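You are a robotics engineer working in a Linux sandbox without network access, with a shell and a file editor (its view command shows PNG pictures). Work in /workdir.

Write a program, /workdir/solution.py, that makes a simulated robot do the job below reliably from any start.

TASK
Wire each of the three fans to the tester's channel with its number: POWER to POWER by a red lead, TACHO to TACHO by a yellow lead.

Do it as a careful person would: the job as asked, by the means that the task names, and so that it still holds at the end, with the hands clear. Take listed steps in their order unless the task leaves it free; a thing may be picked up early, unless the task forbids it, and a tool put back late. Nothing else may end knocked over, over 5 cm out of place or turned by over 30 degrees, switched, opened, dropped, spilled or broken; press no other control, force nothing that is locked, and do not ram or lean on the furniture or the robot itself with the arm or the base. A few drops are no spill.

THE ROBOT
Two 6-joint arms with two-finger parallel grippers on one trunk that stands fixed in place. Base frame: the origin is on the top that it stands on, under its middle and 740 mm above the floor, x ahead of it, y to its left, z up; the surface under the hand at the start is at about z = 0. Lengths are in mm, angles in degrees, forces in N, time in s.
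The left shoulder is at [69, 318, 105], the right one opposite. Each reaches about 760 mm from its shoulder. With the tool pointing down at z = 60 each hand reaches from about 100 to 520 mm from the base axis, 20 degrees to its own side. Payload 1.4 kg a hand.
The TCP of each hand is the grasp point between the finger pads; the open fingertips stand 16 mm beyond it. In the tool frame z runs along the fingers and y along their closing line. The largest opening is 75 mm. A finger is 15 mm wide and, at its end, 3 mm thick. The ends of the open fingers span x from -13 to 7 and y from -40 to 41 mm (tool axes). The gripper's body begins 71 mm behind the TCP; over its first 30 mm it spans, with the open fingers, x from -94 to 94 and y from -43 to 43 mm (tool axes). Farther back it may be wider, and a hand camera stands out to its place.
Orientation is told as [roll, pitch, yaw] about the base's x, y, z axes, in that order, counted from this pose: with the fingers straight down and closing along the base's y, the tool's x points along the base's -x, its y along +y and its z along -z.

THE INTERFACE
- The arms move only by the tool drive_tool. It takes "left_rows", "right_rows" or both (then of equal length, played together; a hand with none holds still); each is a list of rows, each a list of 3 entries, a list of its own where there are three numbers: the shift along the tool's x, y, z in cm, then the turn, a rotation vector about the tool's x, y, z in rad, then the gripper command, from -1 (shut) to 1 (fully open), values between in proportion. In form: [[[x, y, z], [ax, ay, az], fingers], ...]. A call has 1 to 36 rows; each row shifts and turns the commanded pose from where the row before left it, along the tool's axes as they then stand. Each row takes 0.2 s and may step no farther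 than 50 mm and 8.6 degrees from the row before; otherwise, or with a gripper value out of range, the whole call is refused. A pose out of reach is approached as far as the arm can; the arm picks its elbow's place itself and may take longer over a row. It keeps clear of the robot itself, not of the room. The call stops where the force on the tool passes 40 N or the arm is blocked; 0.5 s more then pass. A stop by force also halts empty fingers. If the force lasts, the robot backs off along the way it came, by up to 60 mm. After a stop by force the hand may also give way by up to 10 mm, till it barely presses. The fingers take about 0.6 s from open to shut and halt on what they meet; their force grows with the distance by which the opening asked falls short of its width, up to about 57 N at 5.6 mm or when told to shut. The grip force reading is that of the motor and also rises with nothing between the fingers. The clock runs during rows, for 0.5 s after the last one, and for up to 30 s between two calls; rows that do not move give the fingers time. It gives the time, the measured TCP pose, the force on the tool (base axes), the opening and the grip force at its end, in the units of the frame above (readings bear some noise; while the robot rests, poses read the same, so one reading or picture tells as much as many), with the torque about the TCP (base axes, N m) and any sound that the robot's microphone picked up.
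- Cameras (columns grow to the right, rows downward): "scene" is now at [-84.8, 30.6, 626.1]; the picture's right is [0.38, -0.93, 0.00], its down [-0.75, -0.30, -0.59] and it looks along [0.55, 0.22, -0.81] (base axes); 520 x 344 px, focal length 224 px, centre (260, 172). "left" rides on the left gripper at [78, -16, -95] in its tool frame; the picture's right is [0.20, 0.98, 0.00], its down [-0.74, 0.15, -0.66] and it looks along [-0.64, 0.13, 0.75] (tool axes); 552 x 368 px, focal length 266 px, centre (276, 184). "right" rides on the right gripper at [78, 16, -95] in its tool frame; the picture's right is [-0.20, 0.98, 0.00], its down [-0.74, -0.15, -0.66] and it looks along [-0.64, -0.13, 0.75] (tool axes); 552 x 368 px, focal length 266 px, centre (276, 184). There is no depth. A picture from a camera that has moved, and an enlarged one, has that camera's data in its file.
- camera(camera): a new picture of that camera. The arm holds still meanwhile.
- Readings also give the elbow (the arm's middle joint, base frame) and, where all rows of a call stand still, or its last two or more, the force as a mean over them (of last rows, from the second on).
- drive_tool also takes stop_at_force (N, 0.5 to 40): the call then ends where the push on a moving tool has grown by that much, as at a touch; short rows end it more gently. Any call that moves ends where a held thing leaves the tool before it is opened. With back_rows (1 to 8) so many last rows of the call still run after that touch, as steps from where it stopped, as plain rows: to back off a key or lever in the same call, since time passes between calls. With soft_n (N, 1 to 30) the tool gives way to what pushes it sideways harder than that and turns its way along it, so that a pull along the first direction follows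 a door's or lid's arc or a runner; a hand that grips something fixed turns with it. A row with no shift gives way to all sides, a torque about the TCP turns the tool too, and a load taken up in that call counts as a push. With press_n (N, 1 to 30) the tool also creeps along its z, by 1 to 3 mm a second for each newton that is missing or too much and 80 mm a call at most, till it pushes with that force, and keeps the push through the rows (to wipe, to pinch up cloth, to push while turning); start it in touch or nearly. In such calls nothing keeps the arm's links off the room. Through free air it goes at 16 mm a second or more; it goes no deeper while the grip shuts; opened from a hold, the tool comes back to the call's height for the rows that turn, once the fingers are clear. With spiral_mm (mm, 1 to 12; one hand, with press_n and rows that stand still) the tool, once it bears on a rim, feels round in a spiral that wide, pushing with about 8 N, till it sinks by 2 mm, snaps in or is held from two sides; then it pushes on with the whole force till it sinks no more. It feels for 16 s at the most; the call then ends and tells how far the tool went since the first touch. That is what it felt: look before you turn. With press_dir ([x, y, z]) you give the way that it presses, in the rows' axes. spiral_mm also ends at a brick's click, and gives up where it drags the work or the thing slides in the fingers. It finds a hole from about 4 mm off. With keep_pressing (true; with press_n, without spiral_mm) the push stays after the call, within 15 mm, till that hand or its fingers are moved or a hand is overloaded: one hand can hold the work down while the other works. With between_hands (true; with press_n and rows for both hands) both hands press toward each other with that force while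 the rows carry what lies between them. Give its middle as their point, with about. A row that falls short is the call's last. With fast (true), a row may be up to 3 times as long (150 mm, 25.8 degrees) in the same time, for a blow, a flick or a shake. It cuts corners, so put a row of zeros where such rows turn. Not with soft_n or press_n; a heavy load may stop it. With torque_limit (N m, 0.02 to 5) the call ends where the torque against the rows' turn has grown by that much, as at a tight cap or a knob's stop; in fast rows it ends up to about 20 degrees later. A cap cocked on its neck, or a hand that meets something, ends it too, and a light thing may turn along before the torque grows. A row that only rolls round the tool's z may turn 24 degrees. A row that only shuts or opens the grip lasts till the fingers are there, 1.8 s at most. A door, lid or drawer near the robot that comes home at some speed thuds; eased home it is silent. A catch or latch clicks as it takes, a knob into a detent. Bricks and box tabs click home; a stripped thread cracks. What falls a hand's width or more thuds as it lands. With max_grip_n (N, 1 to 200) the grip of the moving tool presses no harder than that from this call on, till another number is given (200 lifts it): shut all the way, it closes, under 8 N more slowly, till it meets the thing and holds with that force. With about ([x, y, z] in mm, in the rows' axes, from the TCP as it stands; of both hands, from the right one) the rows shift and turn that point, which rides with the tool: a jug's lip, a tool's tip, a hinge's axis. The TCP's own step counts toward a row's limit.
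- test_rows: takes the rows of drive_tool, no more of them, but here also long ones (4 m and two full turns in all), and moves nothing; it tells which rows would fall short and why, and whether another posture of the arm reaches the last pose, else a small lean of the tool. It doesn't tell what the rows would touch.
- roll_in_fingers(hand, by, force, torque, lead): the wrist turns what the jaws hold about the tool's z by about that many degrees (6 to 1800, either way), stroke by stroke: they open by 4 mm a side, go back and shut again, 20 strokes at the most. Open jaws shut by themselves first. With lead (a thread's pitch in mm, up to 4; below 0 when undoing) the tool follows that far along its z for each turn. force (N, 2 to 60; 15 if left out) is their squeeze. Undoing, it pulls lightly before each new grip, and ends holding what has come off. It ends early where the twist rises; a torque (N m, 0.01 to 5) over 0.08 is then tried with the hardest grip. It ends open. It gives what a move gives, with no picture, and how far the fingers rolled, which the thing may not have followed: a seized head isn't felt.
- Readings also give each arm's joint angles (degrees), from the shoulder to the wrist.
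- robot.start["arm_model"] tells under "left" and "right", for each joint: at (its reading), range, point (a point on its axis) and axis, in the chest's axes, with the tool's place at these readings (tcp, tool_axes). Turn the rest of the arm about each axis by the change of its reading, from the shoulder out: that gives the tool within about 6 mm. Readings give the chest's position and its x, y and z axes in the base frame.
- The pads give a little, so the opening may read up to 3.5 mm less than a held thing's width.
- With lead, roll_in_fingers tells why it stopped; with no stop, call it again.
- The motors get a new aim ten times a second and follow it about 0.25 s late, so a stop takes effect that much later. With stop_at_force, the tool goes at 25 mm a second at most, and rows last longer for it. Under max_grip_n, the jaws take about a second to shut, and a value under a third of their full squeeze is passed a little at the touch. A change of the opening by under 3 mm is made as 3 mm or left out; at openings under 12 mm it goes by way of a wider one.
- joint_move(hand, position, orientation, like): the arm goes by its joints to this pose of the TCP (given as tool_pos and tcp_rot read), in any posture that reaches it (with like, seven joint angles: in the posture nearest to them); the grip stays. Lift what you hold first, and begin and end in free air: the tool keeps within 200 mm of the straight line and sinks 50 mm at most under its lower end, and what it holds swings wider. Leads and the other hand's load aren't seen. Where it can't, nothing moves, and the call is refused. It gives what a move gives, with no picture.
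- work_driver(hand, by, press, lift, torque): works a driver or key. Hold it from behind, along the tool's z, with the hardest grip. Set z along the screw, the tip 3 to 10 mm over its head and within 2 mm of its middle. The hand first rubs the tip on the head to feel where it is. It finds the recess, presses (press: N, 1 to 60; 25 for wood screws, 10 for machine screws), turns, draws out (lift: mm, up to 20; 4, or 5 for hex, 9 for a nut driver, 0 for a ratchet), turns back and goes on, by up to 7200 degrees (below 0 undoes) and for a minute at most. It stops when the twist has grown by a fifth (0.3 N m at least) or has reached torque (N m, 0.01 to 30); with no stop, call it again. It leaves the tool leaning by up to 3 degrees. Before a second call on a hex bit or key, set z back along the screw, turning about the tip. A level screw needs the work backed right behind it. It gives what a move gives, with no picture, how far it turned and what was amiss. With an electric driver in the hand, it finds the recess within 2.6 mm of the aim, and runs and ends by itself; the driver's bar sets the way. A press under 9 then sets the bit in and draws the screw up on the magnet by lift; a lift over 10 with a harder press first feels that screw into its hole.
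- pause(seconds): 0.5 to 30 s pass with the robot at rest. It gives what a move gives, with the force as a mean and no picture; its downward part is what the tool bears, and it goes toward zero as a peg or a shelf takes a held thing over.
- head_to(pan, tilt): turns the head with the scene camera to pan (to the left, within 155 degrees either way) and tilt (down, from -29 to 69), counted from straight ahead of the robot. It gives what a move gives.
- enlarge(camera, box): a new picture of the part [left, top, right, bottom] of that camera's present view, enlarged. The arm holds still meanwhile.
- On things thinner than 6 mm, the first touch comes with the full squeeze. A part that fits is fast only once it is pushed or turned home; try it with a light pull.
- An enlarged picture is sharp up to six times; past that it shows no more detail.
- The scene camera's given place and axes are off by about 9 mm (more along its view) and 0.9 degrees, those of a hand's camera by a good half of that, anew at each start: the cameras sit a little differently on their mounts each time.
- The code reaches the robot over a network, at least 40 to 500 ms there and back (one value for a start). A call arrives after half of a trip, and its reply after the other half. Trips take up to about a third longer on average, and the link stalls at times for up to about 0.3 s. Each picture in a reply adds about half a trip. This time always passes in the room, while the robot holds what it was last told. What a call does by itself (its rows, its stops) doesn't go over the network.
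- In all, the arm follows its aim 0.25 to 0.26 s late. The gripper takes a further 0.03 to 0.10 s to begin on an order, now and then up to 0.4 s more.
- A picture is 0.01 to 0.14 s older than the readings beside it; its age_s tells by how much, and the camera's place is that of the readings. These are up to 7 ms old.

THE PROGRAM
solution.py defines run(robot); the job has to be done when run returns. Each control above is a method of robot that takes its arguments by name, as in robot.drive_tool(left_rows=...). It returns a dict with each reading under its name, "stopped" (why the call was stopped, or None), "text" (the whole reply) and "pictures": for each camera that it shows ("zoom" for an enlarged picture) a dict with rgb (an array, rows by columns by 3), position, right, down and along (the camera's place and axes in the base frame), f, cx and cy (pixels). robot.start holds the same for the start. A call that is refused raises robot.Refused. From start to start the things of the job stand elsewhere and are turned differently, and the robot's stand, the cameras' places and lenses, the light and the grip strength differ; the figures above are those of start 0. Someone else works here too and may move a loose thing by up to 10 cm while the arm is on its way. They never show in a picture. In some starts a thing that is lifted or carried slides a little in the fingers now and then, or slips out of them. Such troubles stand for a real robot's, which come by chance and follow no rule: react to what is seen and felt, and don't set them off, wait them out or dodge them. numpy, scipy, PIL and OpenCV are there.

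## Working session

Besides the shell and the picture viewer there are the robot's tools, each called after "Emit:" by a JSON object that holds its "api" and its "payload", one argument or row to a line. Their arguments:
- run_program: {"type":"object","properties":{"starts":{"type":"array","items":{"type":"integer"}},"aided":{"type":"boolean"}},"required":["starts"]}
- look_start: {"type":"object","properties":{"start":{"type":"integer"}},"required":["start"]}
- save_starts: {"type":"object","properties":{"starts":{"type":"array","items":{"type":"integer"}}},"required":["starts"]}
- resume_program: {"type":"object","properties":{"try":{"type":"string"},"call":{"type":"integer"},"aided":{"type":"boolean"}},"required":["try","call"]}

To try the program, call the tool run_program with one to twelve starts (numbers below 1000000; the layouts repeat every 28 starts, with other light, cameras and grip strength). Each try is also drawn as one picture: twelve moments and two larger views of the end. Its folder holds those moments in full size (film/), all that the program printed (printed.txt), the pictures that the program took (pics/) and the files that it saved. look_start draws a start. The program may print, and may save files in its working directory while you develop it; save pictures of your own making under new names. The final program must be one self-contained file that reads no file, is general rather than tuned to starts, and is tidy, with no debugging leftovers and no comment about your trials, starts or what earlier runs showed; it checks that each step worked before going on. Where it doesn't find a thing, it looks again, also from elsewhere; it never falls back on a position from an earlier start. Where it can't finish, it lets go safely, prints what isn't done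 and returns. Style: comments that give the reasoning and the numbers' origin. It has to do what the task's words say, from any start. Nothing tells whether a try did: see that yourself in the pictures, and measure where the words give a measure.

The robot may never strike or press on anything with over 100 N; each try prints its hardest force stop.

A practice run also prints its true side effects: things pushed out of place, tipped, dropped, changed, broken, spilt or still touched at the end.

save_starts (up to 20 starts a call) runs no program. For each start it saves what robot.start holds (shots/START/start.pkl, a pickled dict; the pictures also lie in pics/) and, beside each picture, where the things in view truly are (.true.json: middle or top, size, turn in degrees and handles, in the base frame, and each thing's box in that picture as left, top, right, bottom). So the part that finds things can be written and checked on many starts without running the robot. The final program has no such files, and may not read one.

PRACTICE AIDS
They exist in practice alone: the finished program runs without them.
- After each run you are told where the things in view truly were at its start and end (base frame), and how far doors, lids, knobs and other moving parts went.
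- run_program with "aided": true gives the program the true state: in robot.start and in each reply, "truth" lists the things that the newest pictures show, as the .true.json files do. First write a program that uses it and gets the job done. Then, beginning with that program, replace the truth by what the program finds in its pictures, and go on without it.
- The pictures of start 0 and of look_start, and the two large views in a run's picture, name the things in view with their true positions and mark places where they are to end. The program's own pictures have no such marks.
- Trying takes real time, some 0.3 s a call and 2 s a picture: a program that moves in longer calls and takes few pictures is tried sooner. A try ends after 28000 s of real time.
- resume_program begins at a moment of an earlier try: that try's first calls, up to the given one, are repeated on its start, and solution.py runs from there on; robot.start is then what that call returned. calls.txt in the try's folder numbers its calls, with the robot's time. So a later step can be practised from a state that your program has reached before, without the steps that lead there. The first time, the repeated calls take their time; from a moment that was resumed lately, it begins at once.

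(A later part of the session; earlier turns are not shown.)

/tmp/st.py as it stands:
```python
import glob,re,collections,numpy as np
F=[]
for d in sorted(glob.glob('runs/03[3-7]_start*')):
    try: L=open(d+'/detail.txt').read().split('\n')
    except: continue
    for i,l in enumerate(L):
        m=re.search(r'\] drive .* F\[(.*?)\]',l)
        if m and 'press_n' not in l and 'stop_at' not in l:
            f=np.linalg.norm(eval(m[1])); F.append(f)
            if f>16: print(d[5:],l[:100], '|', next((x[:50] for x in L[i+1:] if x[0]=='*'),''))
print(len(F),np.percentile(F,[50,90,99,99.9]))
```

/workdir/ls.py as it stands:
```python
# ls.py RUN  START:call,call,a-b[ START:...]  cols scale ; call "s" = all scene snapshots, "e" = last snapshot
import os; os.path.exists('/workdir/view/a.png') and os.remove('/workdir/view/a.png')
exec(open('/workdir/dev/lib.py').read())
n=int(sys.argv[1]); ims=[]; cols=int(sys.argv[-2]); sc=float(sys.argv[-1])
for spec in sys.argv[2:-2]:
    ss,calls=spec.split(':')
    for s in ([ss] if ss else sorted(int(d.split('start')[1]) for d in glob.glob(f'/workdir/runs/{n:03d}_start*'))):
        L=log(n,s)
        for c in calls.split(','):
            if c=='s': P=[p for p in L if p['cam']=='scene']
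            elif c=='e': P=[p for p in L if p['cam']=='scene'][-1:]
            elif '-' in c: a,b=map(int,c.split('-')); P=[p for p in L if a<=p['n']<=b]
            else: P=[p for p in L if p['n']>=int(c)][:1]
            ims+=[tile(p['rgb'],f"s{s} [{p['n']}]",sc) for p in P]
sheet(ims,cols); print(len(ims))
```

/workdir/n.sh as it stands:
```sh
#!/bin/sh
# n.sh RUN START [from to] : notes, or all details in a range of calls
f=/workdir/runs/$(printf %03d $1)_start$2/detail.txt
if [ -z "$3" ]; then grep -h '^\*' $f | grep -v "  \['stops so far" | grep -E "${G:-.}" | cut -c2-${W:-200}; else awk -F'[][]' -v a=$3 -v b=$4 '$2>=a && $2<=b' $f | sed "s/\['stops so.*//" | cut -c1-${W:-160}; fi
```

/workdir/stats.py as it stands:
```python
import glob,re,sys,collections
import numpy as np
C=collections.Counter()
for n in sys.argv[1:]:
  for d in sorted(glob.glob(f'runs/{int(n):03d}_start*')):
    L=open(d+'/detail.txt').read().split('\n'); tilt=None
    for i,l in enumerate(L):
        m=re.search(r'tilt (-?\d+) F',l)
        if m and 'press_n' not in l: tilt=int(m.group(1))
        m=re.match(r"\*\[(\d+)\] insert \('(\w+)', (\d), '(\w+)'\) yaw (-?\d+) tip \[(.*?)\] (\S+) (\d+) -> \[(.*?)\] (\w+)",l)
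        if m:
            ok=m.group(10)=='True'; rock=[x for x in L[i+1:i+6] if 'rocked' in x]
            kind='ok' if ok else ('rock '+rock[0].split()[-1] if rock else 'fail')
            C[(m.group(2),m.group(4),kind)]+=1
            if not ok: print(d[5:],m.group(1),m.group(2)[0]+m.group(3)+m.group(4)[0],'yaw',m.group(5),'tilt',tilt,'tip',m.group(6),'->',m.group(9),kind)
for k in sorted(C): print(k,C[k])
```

Emit:
{"api": "run_program", "payload": {
  "starts": [53,54,44,46,32,33,49,40,36,37,45,42]
}}

```text
start 53: the program ran to its end; ended at 2000 s after 879 calls; force stops 1, the hardest at 40 N; side effects: none; picture: runs/038_start53/film.png
truly, at the start (base frame, mm): red test lead middle [174.0, 442.0, 3.0]; red plug middle [178.0, 338.0, 7.0], turned -64.0 degrees; red plug middle [224.0, 352.0, 7.0], turned -104.0 degrees; red test lead middle [393.0, -180.0, 3.0]; red plug middle [350.0, -86.0, 7.0], turned -75.0 degrees; red plug middle [397.0, -76.0, 7.0], turned -62.0 degrees; yellow test lead middle [299.0, -125.0, 3.0]; yellow plug middle [265.0, -25.0, 7.0], turned -83.0 degrees; yellow plug middle [313.0, -21.0, 7.0], turned -90.0 degrees; yellow test lead middle [424.0, 559.0, 3.0]; yellow plug middle [374.0, 465.0, 7.0], turned -99.0 degrees; yellow plug middle [420.0, 453.0, 7.0], turned -115.0 degrees; yellow test lead middle [483.0, -129.0, 3.0]; yellow plug middle [482.0, -23.0, 7.0], turned 77.0 degrees; yellow plug middle [529.0, -34.0, 7.0], turned 77.0 degrees; blue run-in bench bin middle [705.0, -225.0, 50.0], turned -88.0 degrees
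truly, at the end (base frame, mm): red test lead middle [370.0, 261.0, 77.0]; red plug middle [417.0, 222.0, 60.0], turned -179.0 degrees; red plug middle [278.0, 221.0, 60.0], turned 0.0 degrees; red test lead middle [351.0, 65.0, 67.0]; red plug middle [417.0, 86.0, 60.0], turned -2.0 degrees; red plug middle [277.0, 120.0, 59.0], turned -180.0 degrees; red test lead middle [354.0, 350.0, 53.0]; red plug middle [417.0, 356.0, 60.0], turned 1.0 degrees; red plug middle [276.0, 321.0, 60.0], turned -111.0 degrees; yellow test lead middle [350.0, 295.0, 75.0]; yellow plug middle [417.0, 304.0, 57.0], turned 12.0 degrees; yellow plug middle [277.0, 269.0, 57.0], turned -100.0 degrees; yellow test lead middle [349.0, 151.0, 137.0]; yellow plug middle [417.0, 169.0, 57.0], turned 179.0 degrees; yellow plug middle [277.0, 169.0, 57.0], turned 0.0 degrees; yellow test lead middle [375.0, 32.0, 87.0]
yellow lead 1: the yellow plug isn't where it was seen
yellow lead 1: can't find a loose end of the yellow lead
yellow lead 1: can't find a loose end of the yellow lead
yellow lead 1: can't find a loose end of the yellow lead
yellow lead 1: can't find a loose end of the yellow lead
yellow lead 1: can't find a loose end of the yellow lead
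yellow lead 1: can't find a loose end of the yellow lead
red lead 1: missed the red cord
seated 12 troubles 8 cpu 112

start 54: the program ran to its end; ended at 1360 s after 706 calls; force stops 0; side effects: none; picture: runs/038_start54/film.png
truly, at the start (base frame, mm): red test lead middle [274.0, 566.0, 3.0]; red plug middle [208.0, 491.0, 7.0], turned -122.0 degrees; red plug middle [247.0, 463.0, 7.0], turned 75.0 degrees; red test lead middle [401.0, -212.0, 3.0]; red plug middle [375.0, -112.0, 7.0], turned -85.0 degrees; red plug middle [423.0, -111.0, 7.0], turned -72.0 degrees; red test lead middle [597.0, 484.0, 3.0]; yellow test lead middle [196.0, -170.0, 3.0]; yellow plug middle [193.0, -65.0, 7.0], turned -100.0 degrees; yellow plug middle [240.0, -75.0, 7.0], turned -107.0 degrees; yellow test lead middle [330.0, 570.0, 5.0]; yellow plug middle [303.0, 467.0, 7.0], turned -47.0 degrees; yellow plug middle [349.0, 467.0, 7.0], turned -20.0 degrees; yellow test lead middle [531.0, -162.0, 3.0]; yellow plug middle [477.0, -71.0, 7.0], turned -71.0 degrees; yellow plug middle [523.0, -57.0, 7.0], turned -78.0 degrees
truly, at the end (base frame, mm): red test lead middle [367.0, 255.0, 80.0]; red plug middle [416.0, 221.0, 60.0], turned 180.0 degrees; red plug middle [276.0, 221.0, 60.0], turned -1.0 degrees; red test lead middle [360.0, 93.0, 136.0]; red plug middle [416.0, 86.0, 60.0], turned -2.0 degrees; red plug middle [278.0, 121.0, 60.0], turned -92.0 degrees; red test lead middle [378.0, 348.0, 81.0]; red plug middle [418.0, 356.0, 60.0], turned -180.0 degrees; red plug middle [276.0, 322.0, 60.0], turned -110.0 degrees; yellow test lead middle [354.0, 161.0, 143.0]; yellow plug middle [417.0, 169.0, 57.0], turned -2.0 degrees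; yellow plug middle [277.0, 169.0, 57.0], turned 179.0 degrees; yellow test lead middle [364.0, 307.0, 71.0]; yellow plug middle [417.0, 304.0, 57.0], turned -169.0 degrees; yellow plug middle [277.0, 269.0, 57.0], turned -100.0 degrees; yellow test lead middle [364.0, 37.0, 97.0]
seated 12 troubles 0 cpu 50

start 44: the program ran to its end; ended at 1285 s after 665 calls; force stops 0; side effects: none; picture: runs/038_start44/film.png
truly, at the start (base frame, mm): red test lead middle [215.0, 90.0, 3.0]; red plug middle [220.0, -14.0, 7.0], turned -64.0 degrees; red plug middle [266.0, 0.0, 7.0], turned -63.0 degrees; red test lead middle [285.0, -647.0, 3.0]; red plug middle [274.0, -545.0, 7.0], turned -93.0 degrees; red plug middle [321.0, -550.0, 7.0], turned -80.0 degrees; red test lead middle [457.0, 41.0, 3.0]; red plug middle [448.0, -61.0, 7.0], turned -59.0 degrees; red plug middle [496.0, -54.0, 7.0], turned -12.0 degrees; yellow test lead middle [178.0, -596.0, 3.0]; yellow plug middle [174.0, -491.0, 7.0], turned -99.0 degrees; yellow plug middle [221.0, -500.0, 7.0], turned -107.0 degrees; yellow test lead middle [386.0, 114.0, 3.0]; yellow plug middle [359.0, 13.0, 7.0], turned -100.0 degrees; yellow plug middle [401.0, 9.0, 7.0], turned -102.0 degrees; yellow test lead middle [490.0, -649.0, 3.0]
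truly, at the end (base frame, mm): red test lead middle [355.0, -263.0, 142.0]; red plug middle [416.0, -279.0, 60.0], turned -179.0 degrees; red test lead middle [374.0, -411.0, 78.0]; red plug middle [418.0, -414.0, 60.0], turned 0.0 degrees; red test lead middle [371.0, -145.0, 70.0]; red plug middle [418.0, -144.0, 60.0], turned 161.0 degrees; red plug middle [276.0, -179.0, 60.0], turned -99.0 degrees; yellow test lead middle [369.0, -364.0, 80.0]; yellow plug middle [417.0, -331.0, 57.0], turned 0.0 degrees; yellow test lead middle [382.0, -206.0, 80.0]; yellow plug middle [417.0, -196.0, 57.0], turned -178.0 degrees; yellow plug middle [277.0, -231.0, 57.0], turned -99.0 degrees; yellow test lead middle [369.0, -469.0, 64.0]; yellow plug middle [417.0, -466.0, 57.0], turned -3.0 degrees
seated 12 troubles 0 cpu 49

start 46: the program ran to its end; ended at 2801 s after 1278 calls; force stops 2, the hardest at 42 N; side effects: ri yellow0 a is still touched; ri yellow0 is still touched; picture: runs/038_start46/film.png
truly, at the start (base frame, mm): red test lead middle [206.0, 446.0, 3.0]; red plug middle [150.0, 360.0, 7.0], turned -99.0 degrees; red plug middle [195.0, 344.0, 7.0], turned -99.0 degrees; red test lead middle [409.0, -151.0, 3.0]; red plug middle [360.0, -60.0, 7.0], turned -71.0 degrees; red plug middle [407.0, -48.0, 7.0], turned -58.0 degrees; red test lead middle [544.0, 545.0, 3.0]; red plug middle [538.0, 441.0, 7.0], turned -69.0 degrees; yellow test lead middle [213.0, -142.0, 3.0]; yellow plug middle [257.0, -46.0, 7.0], turned -126.0 degrees; yellow plug middle [294.0, -76.0, 7.0], turned -133.0 degrees; yellow test lead middle [405.0, 521.0, 3.0]; yellow plug middle [328.0, 449.0, 7.0], turned -119.0 degrees; yellow plug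 middle [368.0, 422.0, 7.0], turned -134.0 degrees; yellow test lead middle [537.0, -162.0, 3.0]; yellow plug middle [531.0, -57.0, 7.0], turned -98.0 degrees
truly, at the end (base frame, mm): red test lead middle [360.0, 128.0, 63.0]; red plug middle [417.0, 86.0, 59.0], turned 177.0 degrees; red plug middle [277.0, 122.0, 63.0], turned -86.0 degrees; red test lead middle [356.0, 326.0, 87.0]; red plug middle [417.0, 356.0, 60.0], turned 2.0 degrees; red plug middle [276.0, 321.0, 60.0], turned 161.0 degrees; red test lead middle [348.0, 215.0, 141.0]; red plug middle [417.0, 221.0, 60.0], turned -179.0 degrees; red plug middle [277.0, 221.0, 59.0], turned 0.0 degrees; yellow test lead middle [279.0, 5.0, 37.0]; yellow plug middle [333.0, 55.0, 83.0], turned -1.0 degrees; yellow plug middle [207.0, -46.0, 11.0], turned -168.0 degrees; yellow test lead middle [381.0, 295.0, 80.0]; yellow plug middle [417.0, 304.0, 57.0], turned -178.0 degrees; yellow plug middle [277.0, 269.0, 57.0], turned -90.0 degrees; yellow test lead middle [367.0, 102.0, 78.0]
red lead 2: missed the red plug
red lead 3: missed the red plug
red lead 1: the red plug isn't where it was seen
red lead 1: can't find a loose end of the red lead
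red lead 1: can't find a loose end of the red lead
red lead 1: can't find a loose end of the red lead
red lead 1: can't find a loose end of the red lead
red lead 1: can't find a loose end of the red lead
red lead 1: can't find a loose end of the red lead
yellow lead 2: the arm was stopped
yellow lead 2: the yellow plug isn't where it was seen
yellow lead 2: missed the yellow plug
yellow lead 2: the yellow plug isn't where it was seen
yellow lead 2: the yellow plug isn't where it was seen
red lead 1: missed the red plug
red lead 1: missed the red plug
yellow lead 2: the yellow plug isn't where it was seen
yellow lead 2: the arm was stopped
TIME
seated 10 troubles 18 cpu 154

start 32: the program ran to its end; ended at 1405 s after 712 calls; force stops 1, the hardest at 42 N; side effects: none; picture: runs/038_start32/film.png
truly, at the start (base frame, mm): red test lead middle [127.0, 548.0, 3.0]; red plug middle [90.0, 451.0, 7.0], turned -87.0 degrees; red plug middle [138.0, 445.0, 7.0], turned -86.0 degrees; red test lead middle [303.0, -116.0, 3.0]; red plug middle [282.0, -15.0, 7.0], turned -88.0 degrees; red plug middle [330.0, -17.0, 7.0], turned -75.0 degrees; red test lead middle [465.0, 561.0, 3.0]; yellow test lead middle [157.0, -106.0, 3.0]; yellow plug middle [131.0, -4.0, 7.0], turned -87.0 degrees; yellow plug middle [179.0, -3.0, 7.0], turned -95.0 degrees; yellow test lead middle [354.0, 652.0, 3.0]; yellow plug middle [294.0, 565.0, 7.0], turned -106.0 degrees; yellow test lead middle [469.0, -102.0, 3.0]; yellow plug middle [490.0, 2.0, 7.0], turned -113.0 degrees; yellow plug middle [533.0, -18.0, 7.0], turned -120.0 degrees; yellow run-in bench bin middle [655.0, -340.0, 50.0], turned -93.0 degrees
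truly, at the end (base frame, mm): red test lead middle [317.0, 303.0, 77.0]; red plug middle [366.0, 271.0, 60.0], turned 180.0 degrees; red plug middle [227.0, 271.0, 59.0], turned 19.0 degrees; red test lead middle [323.0, 141.0, 98.0]; red plug middle [367.0, 137.0, 60.0], turned -10.0 degrees; red plug middle [228.0, 171.0, 60.0], turned -92.0 degrees; red test lead middle [304.0, 374.0, 73.0]; red plug middle [227.0, 371.0, 59.0], turned 71.0 degrees; red plug middle [368.0, 405.0, 60.0], turned 92.0 degrees; yellow test lead middle [315.0, 192.0, 133.0]; yellow plug middle [367.0, 219.0, 57.0], turned -2.0 degrees; yellow plug middle [227.0, 219.0, 57.0], turned 179.0 degrees; yellow test lead middle [311.0, 337.0, 126.0]; yellow plug middle [367.0, 354.0, 57.0], turned -156.0 degrees; yellow plug middle [227.0, 319.0, 57.0], turned -128.0 degrees; yellow test lead middle [333.0, 120.0, 98.0]
seated 12 troubles 0 cpu 51

start 33: the program ran to its end; ended at 1262 s after 683 calls; force stops 0; side effects: none; picture: runs/038_start33/film.png
truly, at the start (base frame, mm): red test lead middle [182.0, 52.0, 5.0]; red plug middle [130.0, -44.0, 7.0], turned 77.0 degrees; red plug middle [179.0, -45.0, 7.0], turned -111.0 degrees; red test lead middle [298.0, -640.0, 3.0]; red plug middle [328.0, -541.0, 7.0], turned -116.0 degrees; red plug middle [369.0, -565.0, 7.0], turned -103.0 degrees; red test lead middle [522.0, 53.0, 3.0]; red plug middle [468.0, -36.0, 7.0], turned -98.0 degrees; red plug middle [514.0, -50.0, 7.0], turned -97.0 degrees; yellow test lead middle [108.0, -649.0, 3.0]; yellow plug middle [135.0, -547.0, 7.0], turned -116.0 degrees; yellow plug middle [177.0, -570.0, 7.0], turned -124.0 degrees; yellow test lead middle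 [263.0, 44.0, 5.0]; yellow plug middle [289.0, -58.0, 7.0], turned -138.0 degrees; yellow plug middle [333.0, -37.0, 7.0], turned 170.0 degrees; yellow test lead middle [525.0, -621.0, 3.0]
truly, at the end (base frame, mm): red test lead middle [320.0, -256.0, 80.0]; red plug middle [367.0, -279.0, 60.0], turned -180.0 degrees; red plug middle [226.0, -279.0, 60.0], turned -20.0 degrees; red test lead middle [324.0, -403.0, 78.0]; red plug middle [368.0, -414.0, 60.0], turned -1.0 degrees; red plug middle [227.0, -379.0, 59.0], turned -71.0 degrees; red test lead middle [332.0, -151.0, 81.0]; red plug middle [367.0, -144.0, 60.0], turned 170.0 degrees; red plug middle [227.0, -179.0, 60.0], turned -89.0 degrees; yellow test lead middle [307.0, -330.0, 140.0]; yellow plug middle [367.0, -331.0, 57.0], turned -1.0 degrees; yellow plug middle [227.0, -331.0, 57.0], turned -151.0 degrees; yellow test lead middle [321.0, -179.0, 86.0]; yellow plug middle [367.0, -196.0, 57.0], turned 93.0 degrees; yellow plug middle [227.0, -231.0, 57.0], turned -99.0 degrees
yellow lead 1: the yellow plug isn't where it was seen
yellow lead 3: missed the yellow cord
seated 12 troubles 2 cpu 52

start 49: the program ran to its end; ended at 1519 s after 762 calls; force stops 0; side effects: none; picture: runs/038_start49/film.png
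truly, at the start (base frame, mm): red test lead middle [195.0, 570.0, 3.0]; red plug middle [135.0, 485.0, 7.0], turned -102.0 degrees; red plug middle [180.0, 468.0, 7.0], turned -101.0 degrees; red test lead middle [276.0, -130.0, 3.0]; red plug middle [274.0, -27.0, 7.0], turned -98.0 degrees; red plug middle [321.0, -37.0, 7.0], turned -85.0 degrees; red test lead middle [438.0, 537.0, 4.0]; red plug middle [434.0, 437.0, 7.0], turned -44.0 degrees; red plug middle [478.0, 440.0, 7.0], turned 50.0 degrees; yellow test lead middle [120.0, -64.0, 3.0]; yellow plug middle [139.0, 40.0, 7.0], turned -112.0 degrees; yellow plug middle [183.0, 20.0, 7.0], turned -119.0 degrees; yellow test lead middle [377.0, 532.0, 4.0]; yellow plug middle [319.0, 445.0, 7.0], turned 166.0 degrees; yellow plug middle [362.0, 426.0, 7.0], turned -144.0 degrees; yellow test lead middle [420.0, -246.0, 3.0]
truly, at the end (base frame, mm): red test lead middle [368.0, 244.0, 70.0]; red plug middle [417.0, 221.0, 59.0], turned 180.0 degrees; red plug middle [277.0, 221.0, 59.0], turned 0.0 degrees; red test lead middle [379.0, 96.0, 80.0]; red plug middle [418.0, 86.0, 59.0], turned -1.0 degrees; red plug middle [277.0, 121.0, 60.0], turned -91.0 degrees; red test lead middle [375.0, 344.0, 78.0]; red plug middle [277.0, 321.0, 59.0], turned 61.0 degrees; red plug middle [418.0, 356.0, 60.0], turned -19.0 degrees; yellow test lead middle [377.0, 130.0, 97.0]; yellow plug middle [277.0, 169.0, 57.0], turned -1.0 degrees; yellow plug middle [417.0, 169.0, 57.0], turned -1.0 degrees; yellow test lead middle [376.0, 314.0, 74.0]; yellow plug middle [417.0, 304.0, 57.0], turned -170.0 degrees; yellow plug middle [277.0, 269.0, 57.0], turned 0.0 degrees; yellow test lead middle [363.0, 29.0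, 68.0]
red lead 1: the red plug isn't where it was seen
red lead 1: missed the red plug
seated 12 troubles 2 cpu 61

start 40: the program ran to its end; ended at 1465 s after 696 calls; force stops 0; side effects: none; picture: runs/038_start40/film.png
truly, at the start (base frame, mm): red test lead middle [239.0, 417.0, 3.0]; red plug middle [170.0, 340.0, 7.0], turned -109.0 degrees; red plug middle [212.0, 317.0, 7.0], turned -108.0 degrees; red test lead middle [347.0, -157.0, 3.0]; red plug middle [354.0, -54.0, 7.0], turned -103.0 degrees; red plug middle [400.0, -68.0, 7.0], turned -90.0 degrees; red test lead middle [455.0, 576.0, 3.0]; red plug middle [491.0, 479.0, 7.0], turned -46.0 degrees; red plug middle [531.0, 506.0, 7.0], turned -45.0 degrees; yellow test lead middle [242.0, -197.0, 3.0]; yellow plug middle [257.0, -93.0, 7.0], turned -110.0 degrees; yellow plug middle [301.0, -110.0, 7.0], turned -117.0 degrees; yellow test lead middle [345.0, 592.0, 3.0]; yellow plug middle [374.0, 491.0, 7.0], turned -55.0 degrees; yellow plug middle [416.0, 514.0, 7.0], turned -71.0 degrees; yellow test lead middle [566.0, -163.0, 3.0]
truly, at the end (base frame, mm): red test lead middle [368.0, 244.0, 70.0]; red plug middle [417.0, 221.0, 60.0], turned 180.0 degrees; red plug middle [277.0, 221.0, 59.0], turned -1.0 degrees; red test lead middle [358.0, 83.0, 85.0]; red plug middle [417.0, 86.0, 60.0], turned -10.0 degrees; red plug middle [277.0, 121.0, 59.0], turned -91.0 degrees; red test lead middle [381.0, 345.0, 80.0]; red plug middle [418.0, 356.0, 60.0], turned 171.0 degrees; red plug middle [277.0, 321.0, 60.0], turned -110.0 degrees; yellow test lead middle [356.0, 161.0, 141.0]; yellow plug middle [417.0, 169.0, 57.0], turned -3.0 degrees; yellow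 plug middle [277.0, 169.0, 57.0], turned 180.0 degrees; yellow test lead middle [358.0, 307.0, 102.0]; yellow plug middle [417.0, 304.0, 57.0], turned -179.0 degrees; yellow plug middle [277.0, 269.0, 57.0], turned -90.0 degrees; yellow test lead middle [381.0, 66.0, 87.0]
seated 12 troubles 0 cpu 52

start 36: the program ran to its end; ended at 1594 s after 772 calls; force stops 0; side effects: none; picture: runs/038_start36/film.png
truly, at the start (base frame, mm): red test lead middle [91.0, 84.0, 4.0]; red plug middle [112.0, -21.0, 7.0], turned -168.0 degrees; red plug middle [151.0, 4.0, 7.0], turned -106.0 degrees; red test lead middle [577.0, -378.0, 3.0]; red plug middle [488.0, -326.0, 7.0], turned -40.0 degrees; red plug middle [521.0, -291.0, 7.0], turned 45.0 degrees; red test lead middle [184.0, 164.0, 3.0]; red plug middle [273.0, 111.0, 7.0], turned -7.0 degrees; red plug middle [287.0, 157.0, 7.0], turned -6.0 degrees; yellow test lead middle [526.0, -496.0, 3.0]; yellow plug middle [452.0, -422.0, 7.0], turned -56.0 degrees; yellow test lead middle [152.0, 58.0, 3.0]; yellow plug middle [241.0, 1.0, 7.0], turned -23.0 degrees; yellow plug middle [257.0, 47.0, 7.0], turned -25.0 degrees; yellow test lead middle [745.0, -421.0, 3.0]; yellow plug middle [680.0, -338.0, 7.0], turned -64.0 degrees
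truly, at the end (base frame, mm): red test lead middle [366.0, -115.0, 107.0]; red plug middle [322.0, -213.0, 60.0], turned -135.0 degrees; red plug middle [422.0, -115.0, 60.0], turned -135.0 degrees; red test lead middle [480.0, -232.0, 80.0]; red plug middle [517.0, -210.0, 59.0], turned 45.0 degrees; red plug middle [392.0, -285.0, 60.0], turned -46.0 degrees; red test lead middle [293.0, -54.0, 65.0]; red plug middle [326.0, -19.0, 59.0], turned -145.0 degrees; red plug middle [251.0, -143.0, 60.0], turned -64.0 degrees; yellow test lead middle [428.0, -211.0, 142.0]; yellow plug middle [458.0, -152.0, 57.0], turned 41.0 degrees; yellow plug middle [359.0, -250.0, 57.0], turned -135.0 degrees; yellow test lead middle [323.0, -93.0, 102.0]; yellow plug middle [363.0, -56.0, 57.0], turned -134.0 degrees; yellow plug middle [289.0, -180.0, 57.0], turned -55.0 degrees; yellow test lead middle [505.0, -276.0, 81.0]
yellow lead 3: the arm was stopped
seated 12 troubles 1 cpu 62

start 37: the program ran to its end; ended at 1318 s after 727 calls; force stops 0; side effects: none; picture: runs/038_start37/film.png
truly, at the start (base frame, mm): red test lead middle [108.0, 33.0, 3.0]; red plug middle [132.0, -67.0, 7.0], turned -58.0 degrees; red plug middle [175.0, -46.0, 7.0], turned -48.0 degrees; red test lead middle [573.0, -458.0, 3.0]; red plug middle [528.0, -367.0, 7.0], turned -58.0 degrees; red plug middle [574.0, -353.0, 7.0], turned 85.0 degrees; red test lead middle [339.0, 168.0, 3.0]; red plug middle [422.0, 106.0, 7.0], turned -13.0 degrees; red plug middle [441.0, 151.0, 7.0], turned -12.0 degrees; yellow test lead middle [562.0, -562.0, 3.0]; yellow plug middle [474.0, -503.0, 7.0], turned -34.0 degrees; yellow plug middle [509.0, -472.0, 7.0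], turned -43.0 degrees; yellow test lead middle [94.0, 80.0, 4.0]; yellow plug middle [180.0, 22.0, 7.0], turned -5.0 degrees; yellow plug middle [201.0, 64.0, 7.0], turned 63.0 degrees; yellow test lead middle [667.0, -365.0, 3.0]
truly, at the end (base frame, mm): red test lead middle [364.0, -114.0, 103.0]; red plug middle [323.0, -213.0, 60.0], turned -135.0 degrees; red plug middle [421.0, -115.0, 60.0], turned -134.0 degrees; red test lead middle [491.0, -252.0, 73.0]; red plug middle [517.0, -210.0, 60.0], turned 74.0 degrees; red plug middle [394.0, -284.0, 60.0], turned -136.0 degrees; red test lead middle [277.0, -51.0, 68.0]; red plug middle [251.0, -143.0, 60.0], turned 125.0 degrees; red plug middle [326.0, -18.0, 60.0], turned -138.0 degrees; yellow test lead middle [452.0, -216.0, 93.0]; yellow plug middle [458.0, -151.0, 57.0], turned 44.0 degrees; yellow plug middle [359.0, -250.0, 57.0], turned -135.0 degrees; yellow test lead middle [301.0, -84.0, 73.0]; yellow plug middle [289.0, -180.0, 57.0], turned -144.0 degrees; yellow plug middle [363.0, -56.0, 57.0], turned -52.0 degrees; yellow test lead middle [529.0, -267.0, 95.0]
yellow lead 2: missed the yellow plug
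yellow lead 2: missed the yellow plug
seated 12 troubles 2 cpu 56

start 45: the program ran to its end; ended at 1434 s after 751 calls; force stops 1, the hardest at 40 N; side effects: none; picture: runs/038_start45/film.png
truly, at the start (base frame, mm): red test lead middle [131.0, 41.0, 3.0]; red plug middle [171.0, -54.0, 7.0], turned -43.0 degrees; red plug middle [210.0, -26.0, 7.0], turned -43.0 degrees; red test lead middle [623.0, -424.0, 3.0]; red plug middle [545.0, -357.0, 7.0], turned -50.0 degrees; red plug middle [584.0, -328.0, 7.0], turned -37.0 degrees; red test lead middle [250.0, 213.0, 3.0]; red plug middle [302.0, 123.0, 7.0], turned -37.0 degrees; red plug middle [337.0, 156.0, 7.0], turned -36.0 degrees; yellow test lead middle [465.0, -557.0, 3.0]; yellow plug middle [410.0, -468.0, 7.0], turned -70.0 degrees; yellow plug middle [456.0, -453.0, 7.0], turned -77.0 degrees; yellow test lead middle [191.0, 111.0, 3.0]; yellow plug middle [238.0, 16.0, 7.0], turned -45.0 degrees; yellow plug middle [275.0, 47.0, 7.0], turned -60.0 degrees; yellow test lead middle [723.0, -354.0, 3.0]
truly, at the end (base frame, mm): red test lead middle [364.0, -112.0, 103.0]; red plug middle [323.0, -213.0, 59.0], turned -135.0 degrees; red plug middle [421.0, -115.0, 60.0], turned -134.0 degrees; red test lead middle [474.0, -241.0, 96.0]; red plug middle [517.0, -209.0, 60.0], turned 26.0 degrees; red plug middle [393.0, -284.0, 59.0], turned -35.0 degrees; red test lead middle [289.0, -49.0, 73.0]; red plug middle [327.0, -19.0, 60.0], turned -144.0 degrees; red plug middle [251.0, -143.0, 60.0], turned 26.0 degrees; yellow test lead middle [450.0, -202.0, 117.0]; yellow plug middle [458.0, -151.0, 57.0], turned 44.0 degrees; yellow plug middle [359.0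, -250.0, 57.0], turned -135.0 degrees; yellow test lead middle [328.0, -88.0, 75.0]; yellow plug middle [363.0, -56.0, 57.0], turned -134.0 degrees; yellow plug middle [288.0, -180.0, 57.0], turned -54.0 degrees; yellow test lead middle [486.0, -264.0, 85.0]
yellow lead 3: missed the yellow cord
yellow lead 3: missed the yellow cord
seated 12 troubles 2 cpu 65

start 42: the program ran to its end; ended at 2490 s after 1175 calls; force stops 0; side effects: none; picture: runs/038_start42/film.png
truly, at the start (base frame, mm): red test lead middle [168.0, 17.0, 3.0]; red plug middle [160.0, -86.0, 7.0], turned -70.0 degrees; red plug middle [208.0, -78.0, 7.0], turned -70.0 degrees; red test lead middle [305.0, -661.0, 4.0]; red plug middle [343.0, -573.0, 8.0], turned -134.0 degrees; red plug middle [375.0, -582.0, 7.0], turned 52.0 degrees; red test lead middle [561.0, 21.0, 3.0]; red plug middle [557.0, -83.0, 7.0], turned -69.0 degrees; red plug middle [604.0, -73.0, 7.0], turned -68.0 degrees; yellow test lead middle [246.0, -586.0, 5.0]; yellow plug middle [174.0, -508.0, 7.0], turned -135.0 degrees; yellow plug middle [217.0, -487.0, 7.0], turned -157.0 degrees; yellow test lead middle [304.0, 53.0, 3.0]; yellow plug middle [327.0, -51.0, 7.0], turned -59.0 degrees; yellow plug middle [370.0, -30.0, 7.0], turned -74.0 degrees; yellow test lead middle [446.0, -677.0, 3.0]
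truly, at the end (base frame, mm): red test lead middle [349.0, -292.0, 71.0]; red plug middle [418.0, -279.0, 60.0], turned 90.0 degrees; red plug middle [277.0, -279.0, 59.0], turned -109.0 degrees; red test lead middle [358.0, -429.0, 70.0]; red plug middle [278.0, -379.0, 60.0], turned 100.0 degrees; red plug middle [417.0, -414.0, 60.0], turned 0.0 degrees; red test lead middle [357.0, -160.0, 99.0]; red plug middle [418.0, -144.0, 60.0], turned 162.0 degrees; red plug middle [277.0, -179.0, 59.0], turned -179.0 degrees; yellow test lead middle [369.0, -350.0, 74.0]; yellow plug middle [417.0, -331.0, 57.0], turned 0.0 degrees; yellow plug middle [277.0, -331.0, 57.0], turned -150.0 degrees; yellow test lead middle [364.0, -190.0, 70.0]; yellow plug middle [417.0, -196.0, 57.0], turned -176.0 degrees; yellow plug middle [277.0, -231.0, 57.0], turned -98.0 degrees; yellow test lead middle [380.0, -457.0, 79.0]
red lead 2: missed the red plug
red lead 1: the arm was stopped on its way
red lead 1: missed the red plug
red lead 1: the red plug isn't where it was seen
red lead 1: the arm was stopped
seated 12 troubles 5 cpu 80
```

```bash
cd /workdir; for s in 53 46 32 45 42 36; do echo == $s; G='stopped|passed its limit|would meet' W=260 ./n.sh 38 $s | grep -v TROUBLE | head -8; done; python3 stats.py 38 | tail -30; python3 /tmp/st.py >/dev/null; grep -h "push y" runs/038*/detail.txt | awk '{p=$6; r=$NF; if (r>38) print $0}' | cut -c1-120
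```

```text
== 53
[171] drive l t397.0 [127. -25.  77.] yaw -1 tilt 19 F[0.0, 0.6, -1.3] w12.9 {'stop_at_force': 0.5} stopped in row 2 (left hand): the force on the tool changed by as much as was asked; the commanded pose now li 
[174] drive l t405.3 [128. -25.  72.] yaw -2 tilt 21 F[-2.6, 1.0, 0.1] w12.9 {'stop_at_force': 0.5} stopped in row 2 (left hand): the force on the tool changed by as much as was asked; the commanded pose now li 
[835] drive l t1942.2 [ -13. -129.   72.] yaw 18 tilt 22 F[-0.7, 1.5, 0.5] w12.9 {'stop_at_force': 0.5} stopped in row 3 (left hand): the force on the tool changed by as much as was asked; the commanded pose now li 
== 46
[616] drive l t1327.9 [ -2. -36.  90.] yaw 1 tilt 20 F[-0.4, -0.7, 1.1] w13.1  stopped in row 1 (left hand): the force on the tool passed its limit at 40 N (the readings are from after the  
[1252] drive l t2724.4 [ 58. -45.  39.] yaw -2 tilt 11 F[-5.1, -3.2, 0.8] w13.8  stopped in row 10 (left hand): the force on the tool passed its limit at 42 N (the readings are from after the 
== 32
[88] drive l t187.1 [ 36. 142.  61.] yaw -1 tilt 36 F[2.0, 0.0, -0.4] w13.9   ["left hand out of reach, approached as far as the arm can=row 2 (row 2: the arm would meet the robot's body; short by 3.0 mm and 1.0 degrees)"]
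[89] drive l t188.2 [ 36. 142.  61.] yaw -1 tilt 36 F[3.1, 1.0, -0.5] w13.9   ["left hand out of reach, approached as far as the arm can=row 2 (row 2: the arm would meet the robot's body; short by 3.0 mm and 1.0 degrees)"]
[90] drive l t189.3 [ 36. 142.  61.] yaw -1 tilt 36 F[3.5, 1.3, -0.7] w13.9   ["left hand out of reach, approached as far as the arm can=row 2 (row 2: the arm would meet the robot's body; short by 3.0 mm and 1.0 degrees)"]
[190] drive l t372.7 [ 38. 143.  62.] yaw -1 tilt 37 F[3.2, -0.4, 0.2] w13.9   ["left hand out of reach, approached as far as the arm can=row 3 (row 3: the arm would meet the robot's body; short by 3.0 mm and 1.0 degrees)"]
[191] drive l t374.0 [ 38. 143.  62.] yaw -1 tilt 37 F[2.1, -0.8, -0.1] w13.9   ["left hand out of reach, approached as far as the arm can=row 3 (row 3: the arm would meet the robot's body; short by 3.0 mm and 1.0 degrees)"]
[192] drive l t375.3 [ 38. 143.  62.] yaw -1 tilt 37 F[3.0, -0.4, 0.3] w13.9   ["left hand out of reach, approached as far as the arm can=row 3 (row 3: the arm would meet the robot's body; short by 3.0 mm and 1.0 degrees)"]
[287] drive l t606.6 [113. 161.  70.] yaw -4 tilt 49 F[1.3, -0.5, -0.1] w13.0 {'stop_at_force': 0.5} stopped in row 3 (left hand): the force on the tool changed by as much as was asked; the commanded pose now li 
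[399] drive l t831.1 [130. -25.  75.] yaw -0 tilt 14 F[-1.8, 0.4, 0.6] w13.0 {'stop_at_force': 0.5} stopped in row 2 (left hand): the force on the tool changed by as much as was asked; the commanded pose now li 
== 45
[374] drive r t708.3 [129. -24.  73.] yaw -0 tilt 17 F[-0.9, 0.6, 0.2] w12.9 {'stop_at_force': 0.5} stopped in row 3 (right hand): the force on the tool changed by as much as was asked; the commanded pose now l 
[546] drive r t1039.8 [ 160. -352.   20.] yaw -117 tilt 38 F[0.2, 0.5, 0.6] w0.0 {'max_grip_n': 30} stopped in row 1 (right hand): the held thing left the tool; the commanded pose is now the measured one 
== 42
[173] drive r t429.0 [125.  25.  85.] yaw -0 tilt 21 F[0.7, 0.2, 0.5] w12.8 {'stop_at_force': 0.5} stopped in row 2 (right hand): the force on the tool changed by as much as was asked; the commanded pose now l 
[176] drive r t437.1 [125.  26.  81.] yaw -0 tilt 23 F[-1.0, 0.4, 1.5] w12.8 {'stop_at_force': 0.5} stopped in row 2 (right hand): the force on the tool changed by as much as was asked; the commanded pose now l 
[342] drive l t767.9 [-42. 114. 209.] yaw 6 tilt 20 F[5.0, 6.6, -6.1] w40.0   ['left hand out of reach, approached as far as the arm can=row 2 (row 2: the arm would meet the other arm; short by 4.0 mm and 0.0 degrees)']
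[471] drive r t1110.2 [133. 174.  69.] yaw -45 tilt 56 F[0.3, 0.2, -0.2] w13.0 {'stop_at_force': 0.5} stopped in row 1 (right hand): the force on the tool changed by as much as was asked; the commanded pose now l 
[566] drive r t1303.4 [115. 158.  67.] yaw 7 tilt 50 F[0.0, -0.8, 1.0] w12.6 {'stop_at_force': 0.5} stopped in row 2 (right hand): the force on the tool changed by as much as was asked; the commanded pose now l 
[569] drive r t1311.3 [125. 158.  69.] yaw 6 tilt 52 F[-2.9, -0.8, 4.1] w12.7 {'stop_at_force': 0.5} stopped in row 2 (right hand): the force on the tool changed by as much as was asked; the commanded pose now l 
[611] drive r t1393.7 [120. 157.  66.] yaw 7 tilt 54 F[-0.4, 0.2, 0.4] w12.5 {'stop_at_force': 0.5} stopped in row 2 (right hand): the force on the tool changed by as much as was asked; the commanded pose now l 
[785] drive r t1762.1 [ 34. 142.  47.] yaw 0 tilt -8 F[2.5, 1.0, 0.0] w0.1  stopped in row 11 (right hand): the held thing left the tool; the commanded pose is now the measured one 
== 36
[599] drive r t1220.8 [  37. -147.   50.] yaw -1 tilt -8 F[-0.1, -0.3, -0.3] w0.0  stopped in row 11 (right hand): the held thing left the tool; the commanded pose is now the measured one 
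038_start32 397 f2y yaw 0 tilt 12 tip -0.4 -0.1 -0.8 ->   0.7   0.1 -10.7 rock True
038_start32 633 f3y yaw 0 tilt 15 tip  0.3 -0.1 -2.5 ->   1.2   0.1 -10.8 rock True
038_start33 608 f3y yaw 0 tilt 13 tip  0.7  0.1 -3.5 ->   1.6  -0.3 -11.8 rock True
038_start37 271 f1r yaw 0 tilt 37 tip  0.4 -0.1 -1.  ->  1.2 -0.4 -6.4 rock True
038_start37 647 f3y yaw -10 tilt 19 tip  0.8 -0.3 -3.1 ->   1.2  -0.5 -10.6 rock True
038_start40 373 f2y yaw 0 tilt 15 tip  0.2  0.  -2.7 ->   0.4   0.  -10.1 rock True
038_start42 174 f2r yaw 0 tilt 21 tip -0.4  0.  -0.2 ->  0.4  0.3 -4.6 rock True
038_start42 472 f1r yaw -30 tilt 56 tip 0.3 0.7 0.2 -> 14.6  3.2  3.  fail
038_start42 567 f1r yaw 10 tilt 50 tip  1.2 -0.1 -0.  ->  2.1  2.1 -3.8 rock False
038_start42 612 f1r yaw 10 tilt 54 tip -0.3 -0.2 -1.4 ->  6.7  0.6 -1.6 fail
038_start42 662 f1r yaw 10 tilt 41 tip -0.1 -0.6  0.1 ->  8.   1.2 -2.  fail
038_start44 217 t1y yaw -10 tilt 23 tip  0.6  0.3 -1.2 ->   1.3  -0.3 -10.7 rock True
038_start44 379 f2y yaw 0 tilt 16 tip  1.1 -0.1 -3.5 ->   1.5  -0.1 -10.5 rock True
038_start45 372 f2y yaw 0 tilt 14 tip  0.1 -0.9 -0.2 ->   0.7  -0.2 -10.3 rock True
038_start45 668 f3y yaw 10 tilt 24 tip  1.   0.8 -1.1 ->   0.3  -0.  -10.  rock True
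038_start53 172 f2y yaw 0 tilt 19 tip  0.6 -0.8 -0.6 ->   1.6  -0.1 -10.9 rock True
038_start53 636 f1y yaw 0 tilt 27 tip  0.1 -0.4 -1.6 ->   0.4   0.  -11.4 rock False
038_start53 833 t3y yaw 20 tilt 21 tip  0.9 -0.4 -1.2 ->  0.3  0.3 -8.9 rock False
038_start54 631 f3y yaw 10 tilt 23 tip 0.3 0.4 0.4 ->  0.4  0.2 -9.9 rock True
('fan', 'red', 'fail') 3
('fan', 'red', 'ok') 34
('fan', 'red', 'rock False') 1
('fan', 'red', 'rock True') 3
('fan', 'yellow', 'ok') 31
('fan', 'yellow', 'rock False') 1
('fan', 'yellow', 'rock True') 10
('tester', 'red', 'ok') 36
('tester', 'yellow', 'ok') 34
('tester', 'yellow', 'rock False') 1
('tester', 'yellow', 'rock True') 1
*[441] push y 140.0 p0 60 tilt -4 [3. 3. 0.] [35. -4. -9.] -> [-2.  0. 24.] 48
*[451] push y 140.0 p0 48 tilt -4 [ 0. -0.  1.] [ 3.  1. -2.] -> [-3.  0. 24.] 47
*[487] push y 140.0 p0 45 tilt -4 [ 1. -0.  1.] [ 3.  0. -1.] -> [-2.  0. 24.] 48
*[497] push y 140.0 p0 48 tilt -4 [0. 0. 0.] [ 5. -1. -1.] -> [-2.  0. 24.] 49
*[540] push y 140.0 p0 74 tilt -9 [ 3. -1.  0.] [ 35. -15.  -8.] -> [-5. -0. 30.] 39
*[550] push y 140.0 p0 39 tilt -4 [ 0. -3.  0.] [-6. 13.  1.] -> [-5.  0. 30.] 39
*[587] push y 140.0 p0 76 tilt -10 [2. 1. 0.] [19. -2. -5.] -> [-5.  0. 28.] 43
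*[597] push y 140.0 p0 43 tilt -4 [ 1. -3.  1.] [-7. 15.  0.] -> [-5. -0. 29.] 43
*[630] push y 140.0 p0 59 tilt -4 [-0. -3.  1.] [-1. 19. -1.] -> [-4.  0. 28.] 46
*[640] push y 140.0 p0 46 tilt -4 [ 1. -4.  1.] [-5. 19. -0.] -> [-6. -0. 28.] 41
*[677] push y 140.0 p0 56 tilt -4 [-1.  0.  1.] [ 5. -0. -2.] -> [-2. -0. 27.] 57
*[687] push y 140.0 p0 57 tilt -4 [-1. -0.  1.] [ 7. -1. -2.] -> [-3. -0. 27.] 55
*[258] push y -140.0 p0 59 tilt -4 [ 3. -1.  0.] [24. -0. -6.] -> [-3. -0. 26.] 40
```

```bash
cd /workdir; G='' W=190 ./n.sh 38 53 | grep -v "EXC\|push y" | awk '/TROUBLE/{f=1} {a[NR]=$0} END{for(i=1;i<=NR;i++) if (a[i]~/TROUBLE/) {s=i;break}; for(i=s-6;i<s+32;i++) print a[i]}'
```

```text
[174] drive l t405.3 [128. -25.  72.] yaw -2 tilt 21 F[-2.6, 1.0, 0.1] w12.9 {'stop_at_force': 0.5} stopped in row 2 (left hand): the force on the tool changed by as much as was asked; the 
[175] rocked True
[181] inspect 1 f2y[0.5]
[192] survey 2 [r(354,163,6)@-83q100, y(96,213,13)@141/s31r25q92]
[194] grasp y(98,216,13)@141/s31r43q92 yaw -50 tilt/lean [24. 34.] cost 55
[237] insert ('tester', 2, 'yellow') yaw 0 tip [ 0.8 -0.4 -1.2] 0.2 0 -> [  0.6  -0.2 -13.9] True
[244] TROUBLE the yellow plug isn't where it was seen
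[261] survey 6 [r(281,-46,12)@115q79, r(362,160,7)@-85q100]
[261] TROUBLE can't find a loose end of the yellow lead
[278] survey 6 [r(267,-19,13)@109q84, r(361,161,7)@-84q100]
[278] TROUBLE can't find a loose end of the yellow lead
[295] survey 6 [r(281,-49,13)@115q70, r(362,161,7)@-84q100]
[295] TROUBLE can't find a loose end of the yellow lead
[312] survey 6 [r(265,-12,13)@109q74]
[312] TROUBLE can't find a loose end of the yellow lead
[329] survey 6 [r(281,-44,12)@116q83, r(362,161,7)@-85q100]
[329] TROUBLE can't find a loose end of the yellow lead
[346] survey 6 [r(363,160,7)@-83q100]
[346] TROUBLE can't find a loose end of the yellow lead
[349] tow left [39, 999]
[359] cord [347. 243.   2.] yaw 120 tilt/lean [-19. -20.] 0.0
[359] TROUBLE missed the red cord
[366] survey 1 [r(314,154,6)@-81q66, r(364,161,7)@-84q100]
[366] tow left [22, 999]
[377] cord [295. 261.   2.] yaw 125 tilt/lean [-20. -10.] 2.6
[377] draw out to [ 15. 378.   7.] 120 0
[386] survey 1 [r(-51,287,6)@149q100]
[388] grasp r(-54,289,8)@149q100 yaw -31 tilt/lean [-28.   1.] cost 15
[397] draw out to [ 15. 378.   7.] 120 0
[437] insert ('fan', 1, 'red') yaw 0 tip [-0.4 -0.6 -0.6] 0.3 0 -> [  1.5   0.  -10.1] True
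[444] survey 1 [r(48,293,5)@142q100]
[446] grasp r(48,294,6)@142q100 yaw -38 tilt/lean [0. 2.] cost 34
[486] insert ('tester', 1, 'red') yaw -20 tip [ 0.3 -0.1 -1.8] 0.1 0 -> [ 0.6 -0.  -9.8] True
[495] survey 2 [r(120,-271,6)@102q100, r(73,-281,6)@102q100, y(36,-217,8)@95q100, y(204,-220,8)@77q100, y(-12,-222,8)@95q100, y(248,-230,8)@77q100]
[497] grasp r(75,-280,10)@101q100 yaw -78 tilt/lean [11. -1.] cost 45
[506] draw out to [ -37. -286.    7.] -135 33
[540] insert ('fan', 3, 'red') yaw 0 tip [ 0.5  0.1 -1.1] 0.3 0 -> [  0.7   0.1 -10. ] True
[548] survey 1 [r(22,-264,11)@-149/s2r15q98, y(251,-230,8)@76q100, y(-11,-220,8)@101q100, y(37,-216,8)@101q100, y(205,-220,7)@75q92]
```

```bash
cd /workdir; grep -h "passed its limit" runs/038*/detail.txt | cut -c1-200; G='' W=200 ./n.sh 38 53 | grep -v "EXC\|push y\|draw out" | sed -n '1,4p;52,75p'; python3 ls.py 38 53:s,243,244,247,250,253,256,e 3 0.66
```

```text
[289] drive l t613.0 [124. 158.  66.] yaw -3 tilt 49 F[0.0, 1.1, 1.0] w13.0 {'press_n': 25} stopped in row 28 (left hand): the force on the tool passed its limit at 42 N (the readings are from after t
[669] drive r t1303.0 [ 118. -168.   70.] yaw 9 tilt 33 F[-0.3, -1.9, 2.8] w0.0 {'press_n': 25} stopped in row 20 (right hand): the force on the tool passed its limit at 40 N (the readings are from af
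*[616] drive l t1327.9 [ -2. -36.  90.] yaw 1 tilt 20 F[-0.4, -0.7, 1.1] w13.1  stopped in row 1 (left hand): the force on the tool passed its limit at 40 N (the readings are from after the  
*[1252] drive l t2724.4 [ 58. -45.  39.] yaw -2 tilt 11 F[-5.1, -3.2, 0.8] w13.8  stopped in row 10 (left hand): the force on the tool passed its limit at 42 N (the readings are from after the 
[637] drive l t1511.2 [129. 108.  70.] yaw -1 tilt 32 F[-1.3, -1.2, -0.3] w12.9 {'press_n': 25} stopped in row 25 (left hand): the force on the tool passed its limit at 40 N (the readings are from aft
[24] survey 5 [r(362,161,7)@-83q100, r(-99,143,7)@-74q100, r(-53,156,6)@-74q100, y(97,273,8)@-105q100, y(144,260,8)@-105q100, r(378,135,7)@-87q98, y(151,249,10)@-107q100, y(106,262,8)@-107q100]
[26] grasp r(-102,143,6)@-74q100 yaw 106 tilt/lean [-28.   0.] cost 15
[68] insert ('fan', 2, 'red') yaw 0 tip [ 0.5  0.1 -1.1] 0.2 0 -> [  0.8   0.1 -10.1] True
[77] survey 2 [r(35,230,6)@152q100, y(97,273,8)@-105q100]
[667] grasp y(7,321,8)@103q100 yaw -77 tilt/lean [-10.  -1.] cost 31
[708] insert ('tester', 1, 'yellow') yaw -10 tip [ 0.5 -0.5 -1.5] 0.1 0 -> [  0.2  -0.  -13.8] True
[711] tow right [39, 6]
[729] cord [ 244. -289.    2.] yaw -89 tilt/lean [-20.   0.] 2.7
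[743] survey 1 [y(-46,-291,7)@179q100, y(-12,-261,7)@-135q100]
[745] grasp y(-14,-261,7)@-136q99 yaw 32 tilt/lean [-20.  -1.] cost 28
[787] insert ('fan', 3, 'yellow') yaw 20 tip [ 1.   0.  -1.1] 0.2 0 -> [  0.6   0.1 -14.1] True
[793] survey 1 [y(42,-230,7)@-163q100]
[795] grasp y(40,-233,7)@-164q100 yaw 16 tilt/lean [ 9. -1.] cost 52
[833] insert ('tester', 3, 'yellow') yaw 20 tip [ 0.9 -0.4 -1.2] 0.3 0 -> [ 0.3  0.3 -8.9] False
[835] drive l t1942.2 [ -13. -129.   72.] yaw 18 tilt 22 F[-0.7, 1.5, 0.5] w12.9 {'stop_at_force': 0.5} stopped in row 3 (left hand): the force on the tool changed by as much as was asked; the comman
[836] rocked False
[854] insert ('tester', 3, 'yellow') yaw 10 tip [-0.3 -0.8 -1.2] 0.3 0 -> [  0.3   0.1 -13.7] True
[876] inspect 3 f2r[0.4] t2r[1.7] f2y[0.2] t2y[0.2] f1r[0.8] t1r[0.1] f3r[0.6] t3r[0.6] f1y[0.9] t1y[0.1] f3y[0.3] t3y[0.3]
24
```

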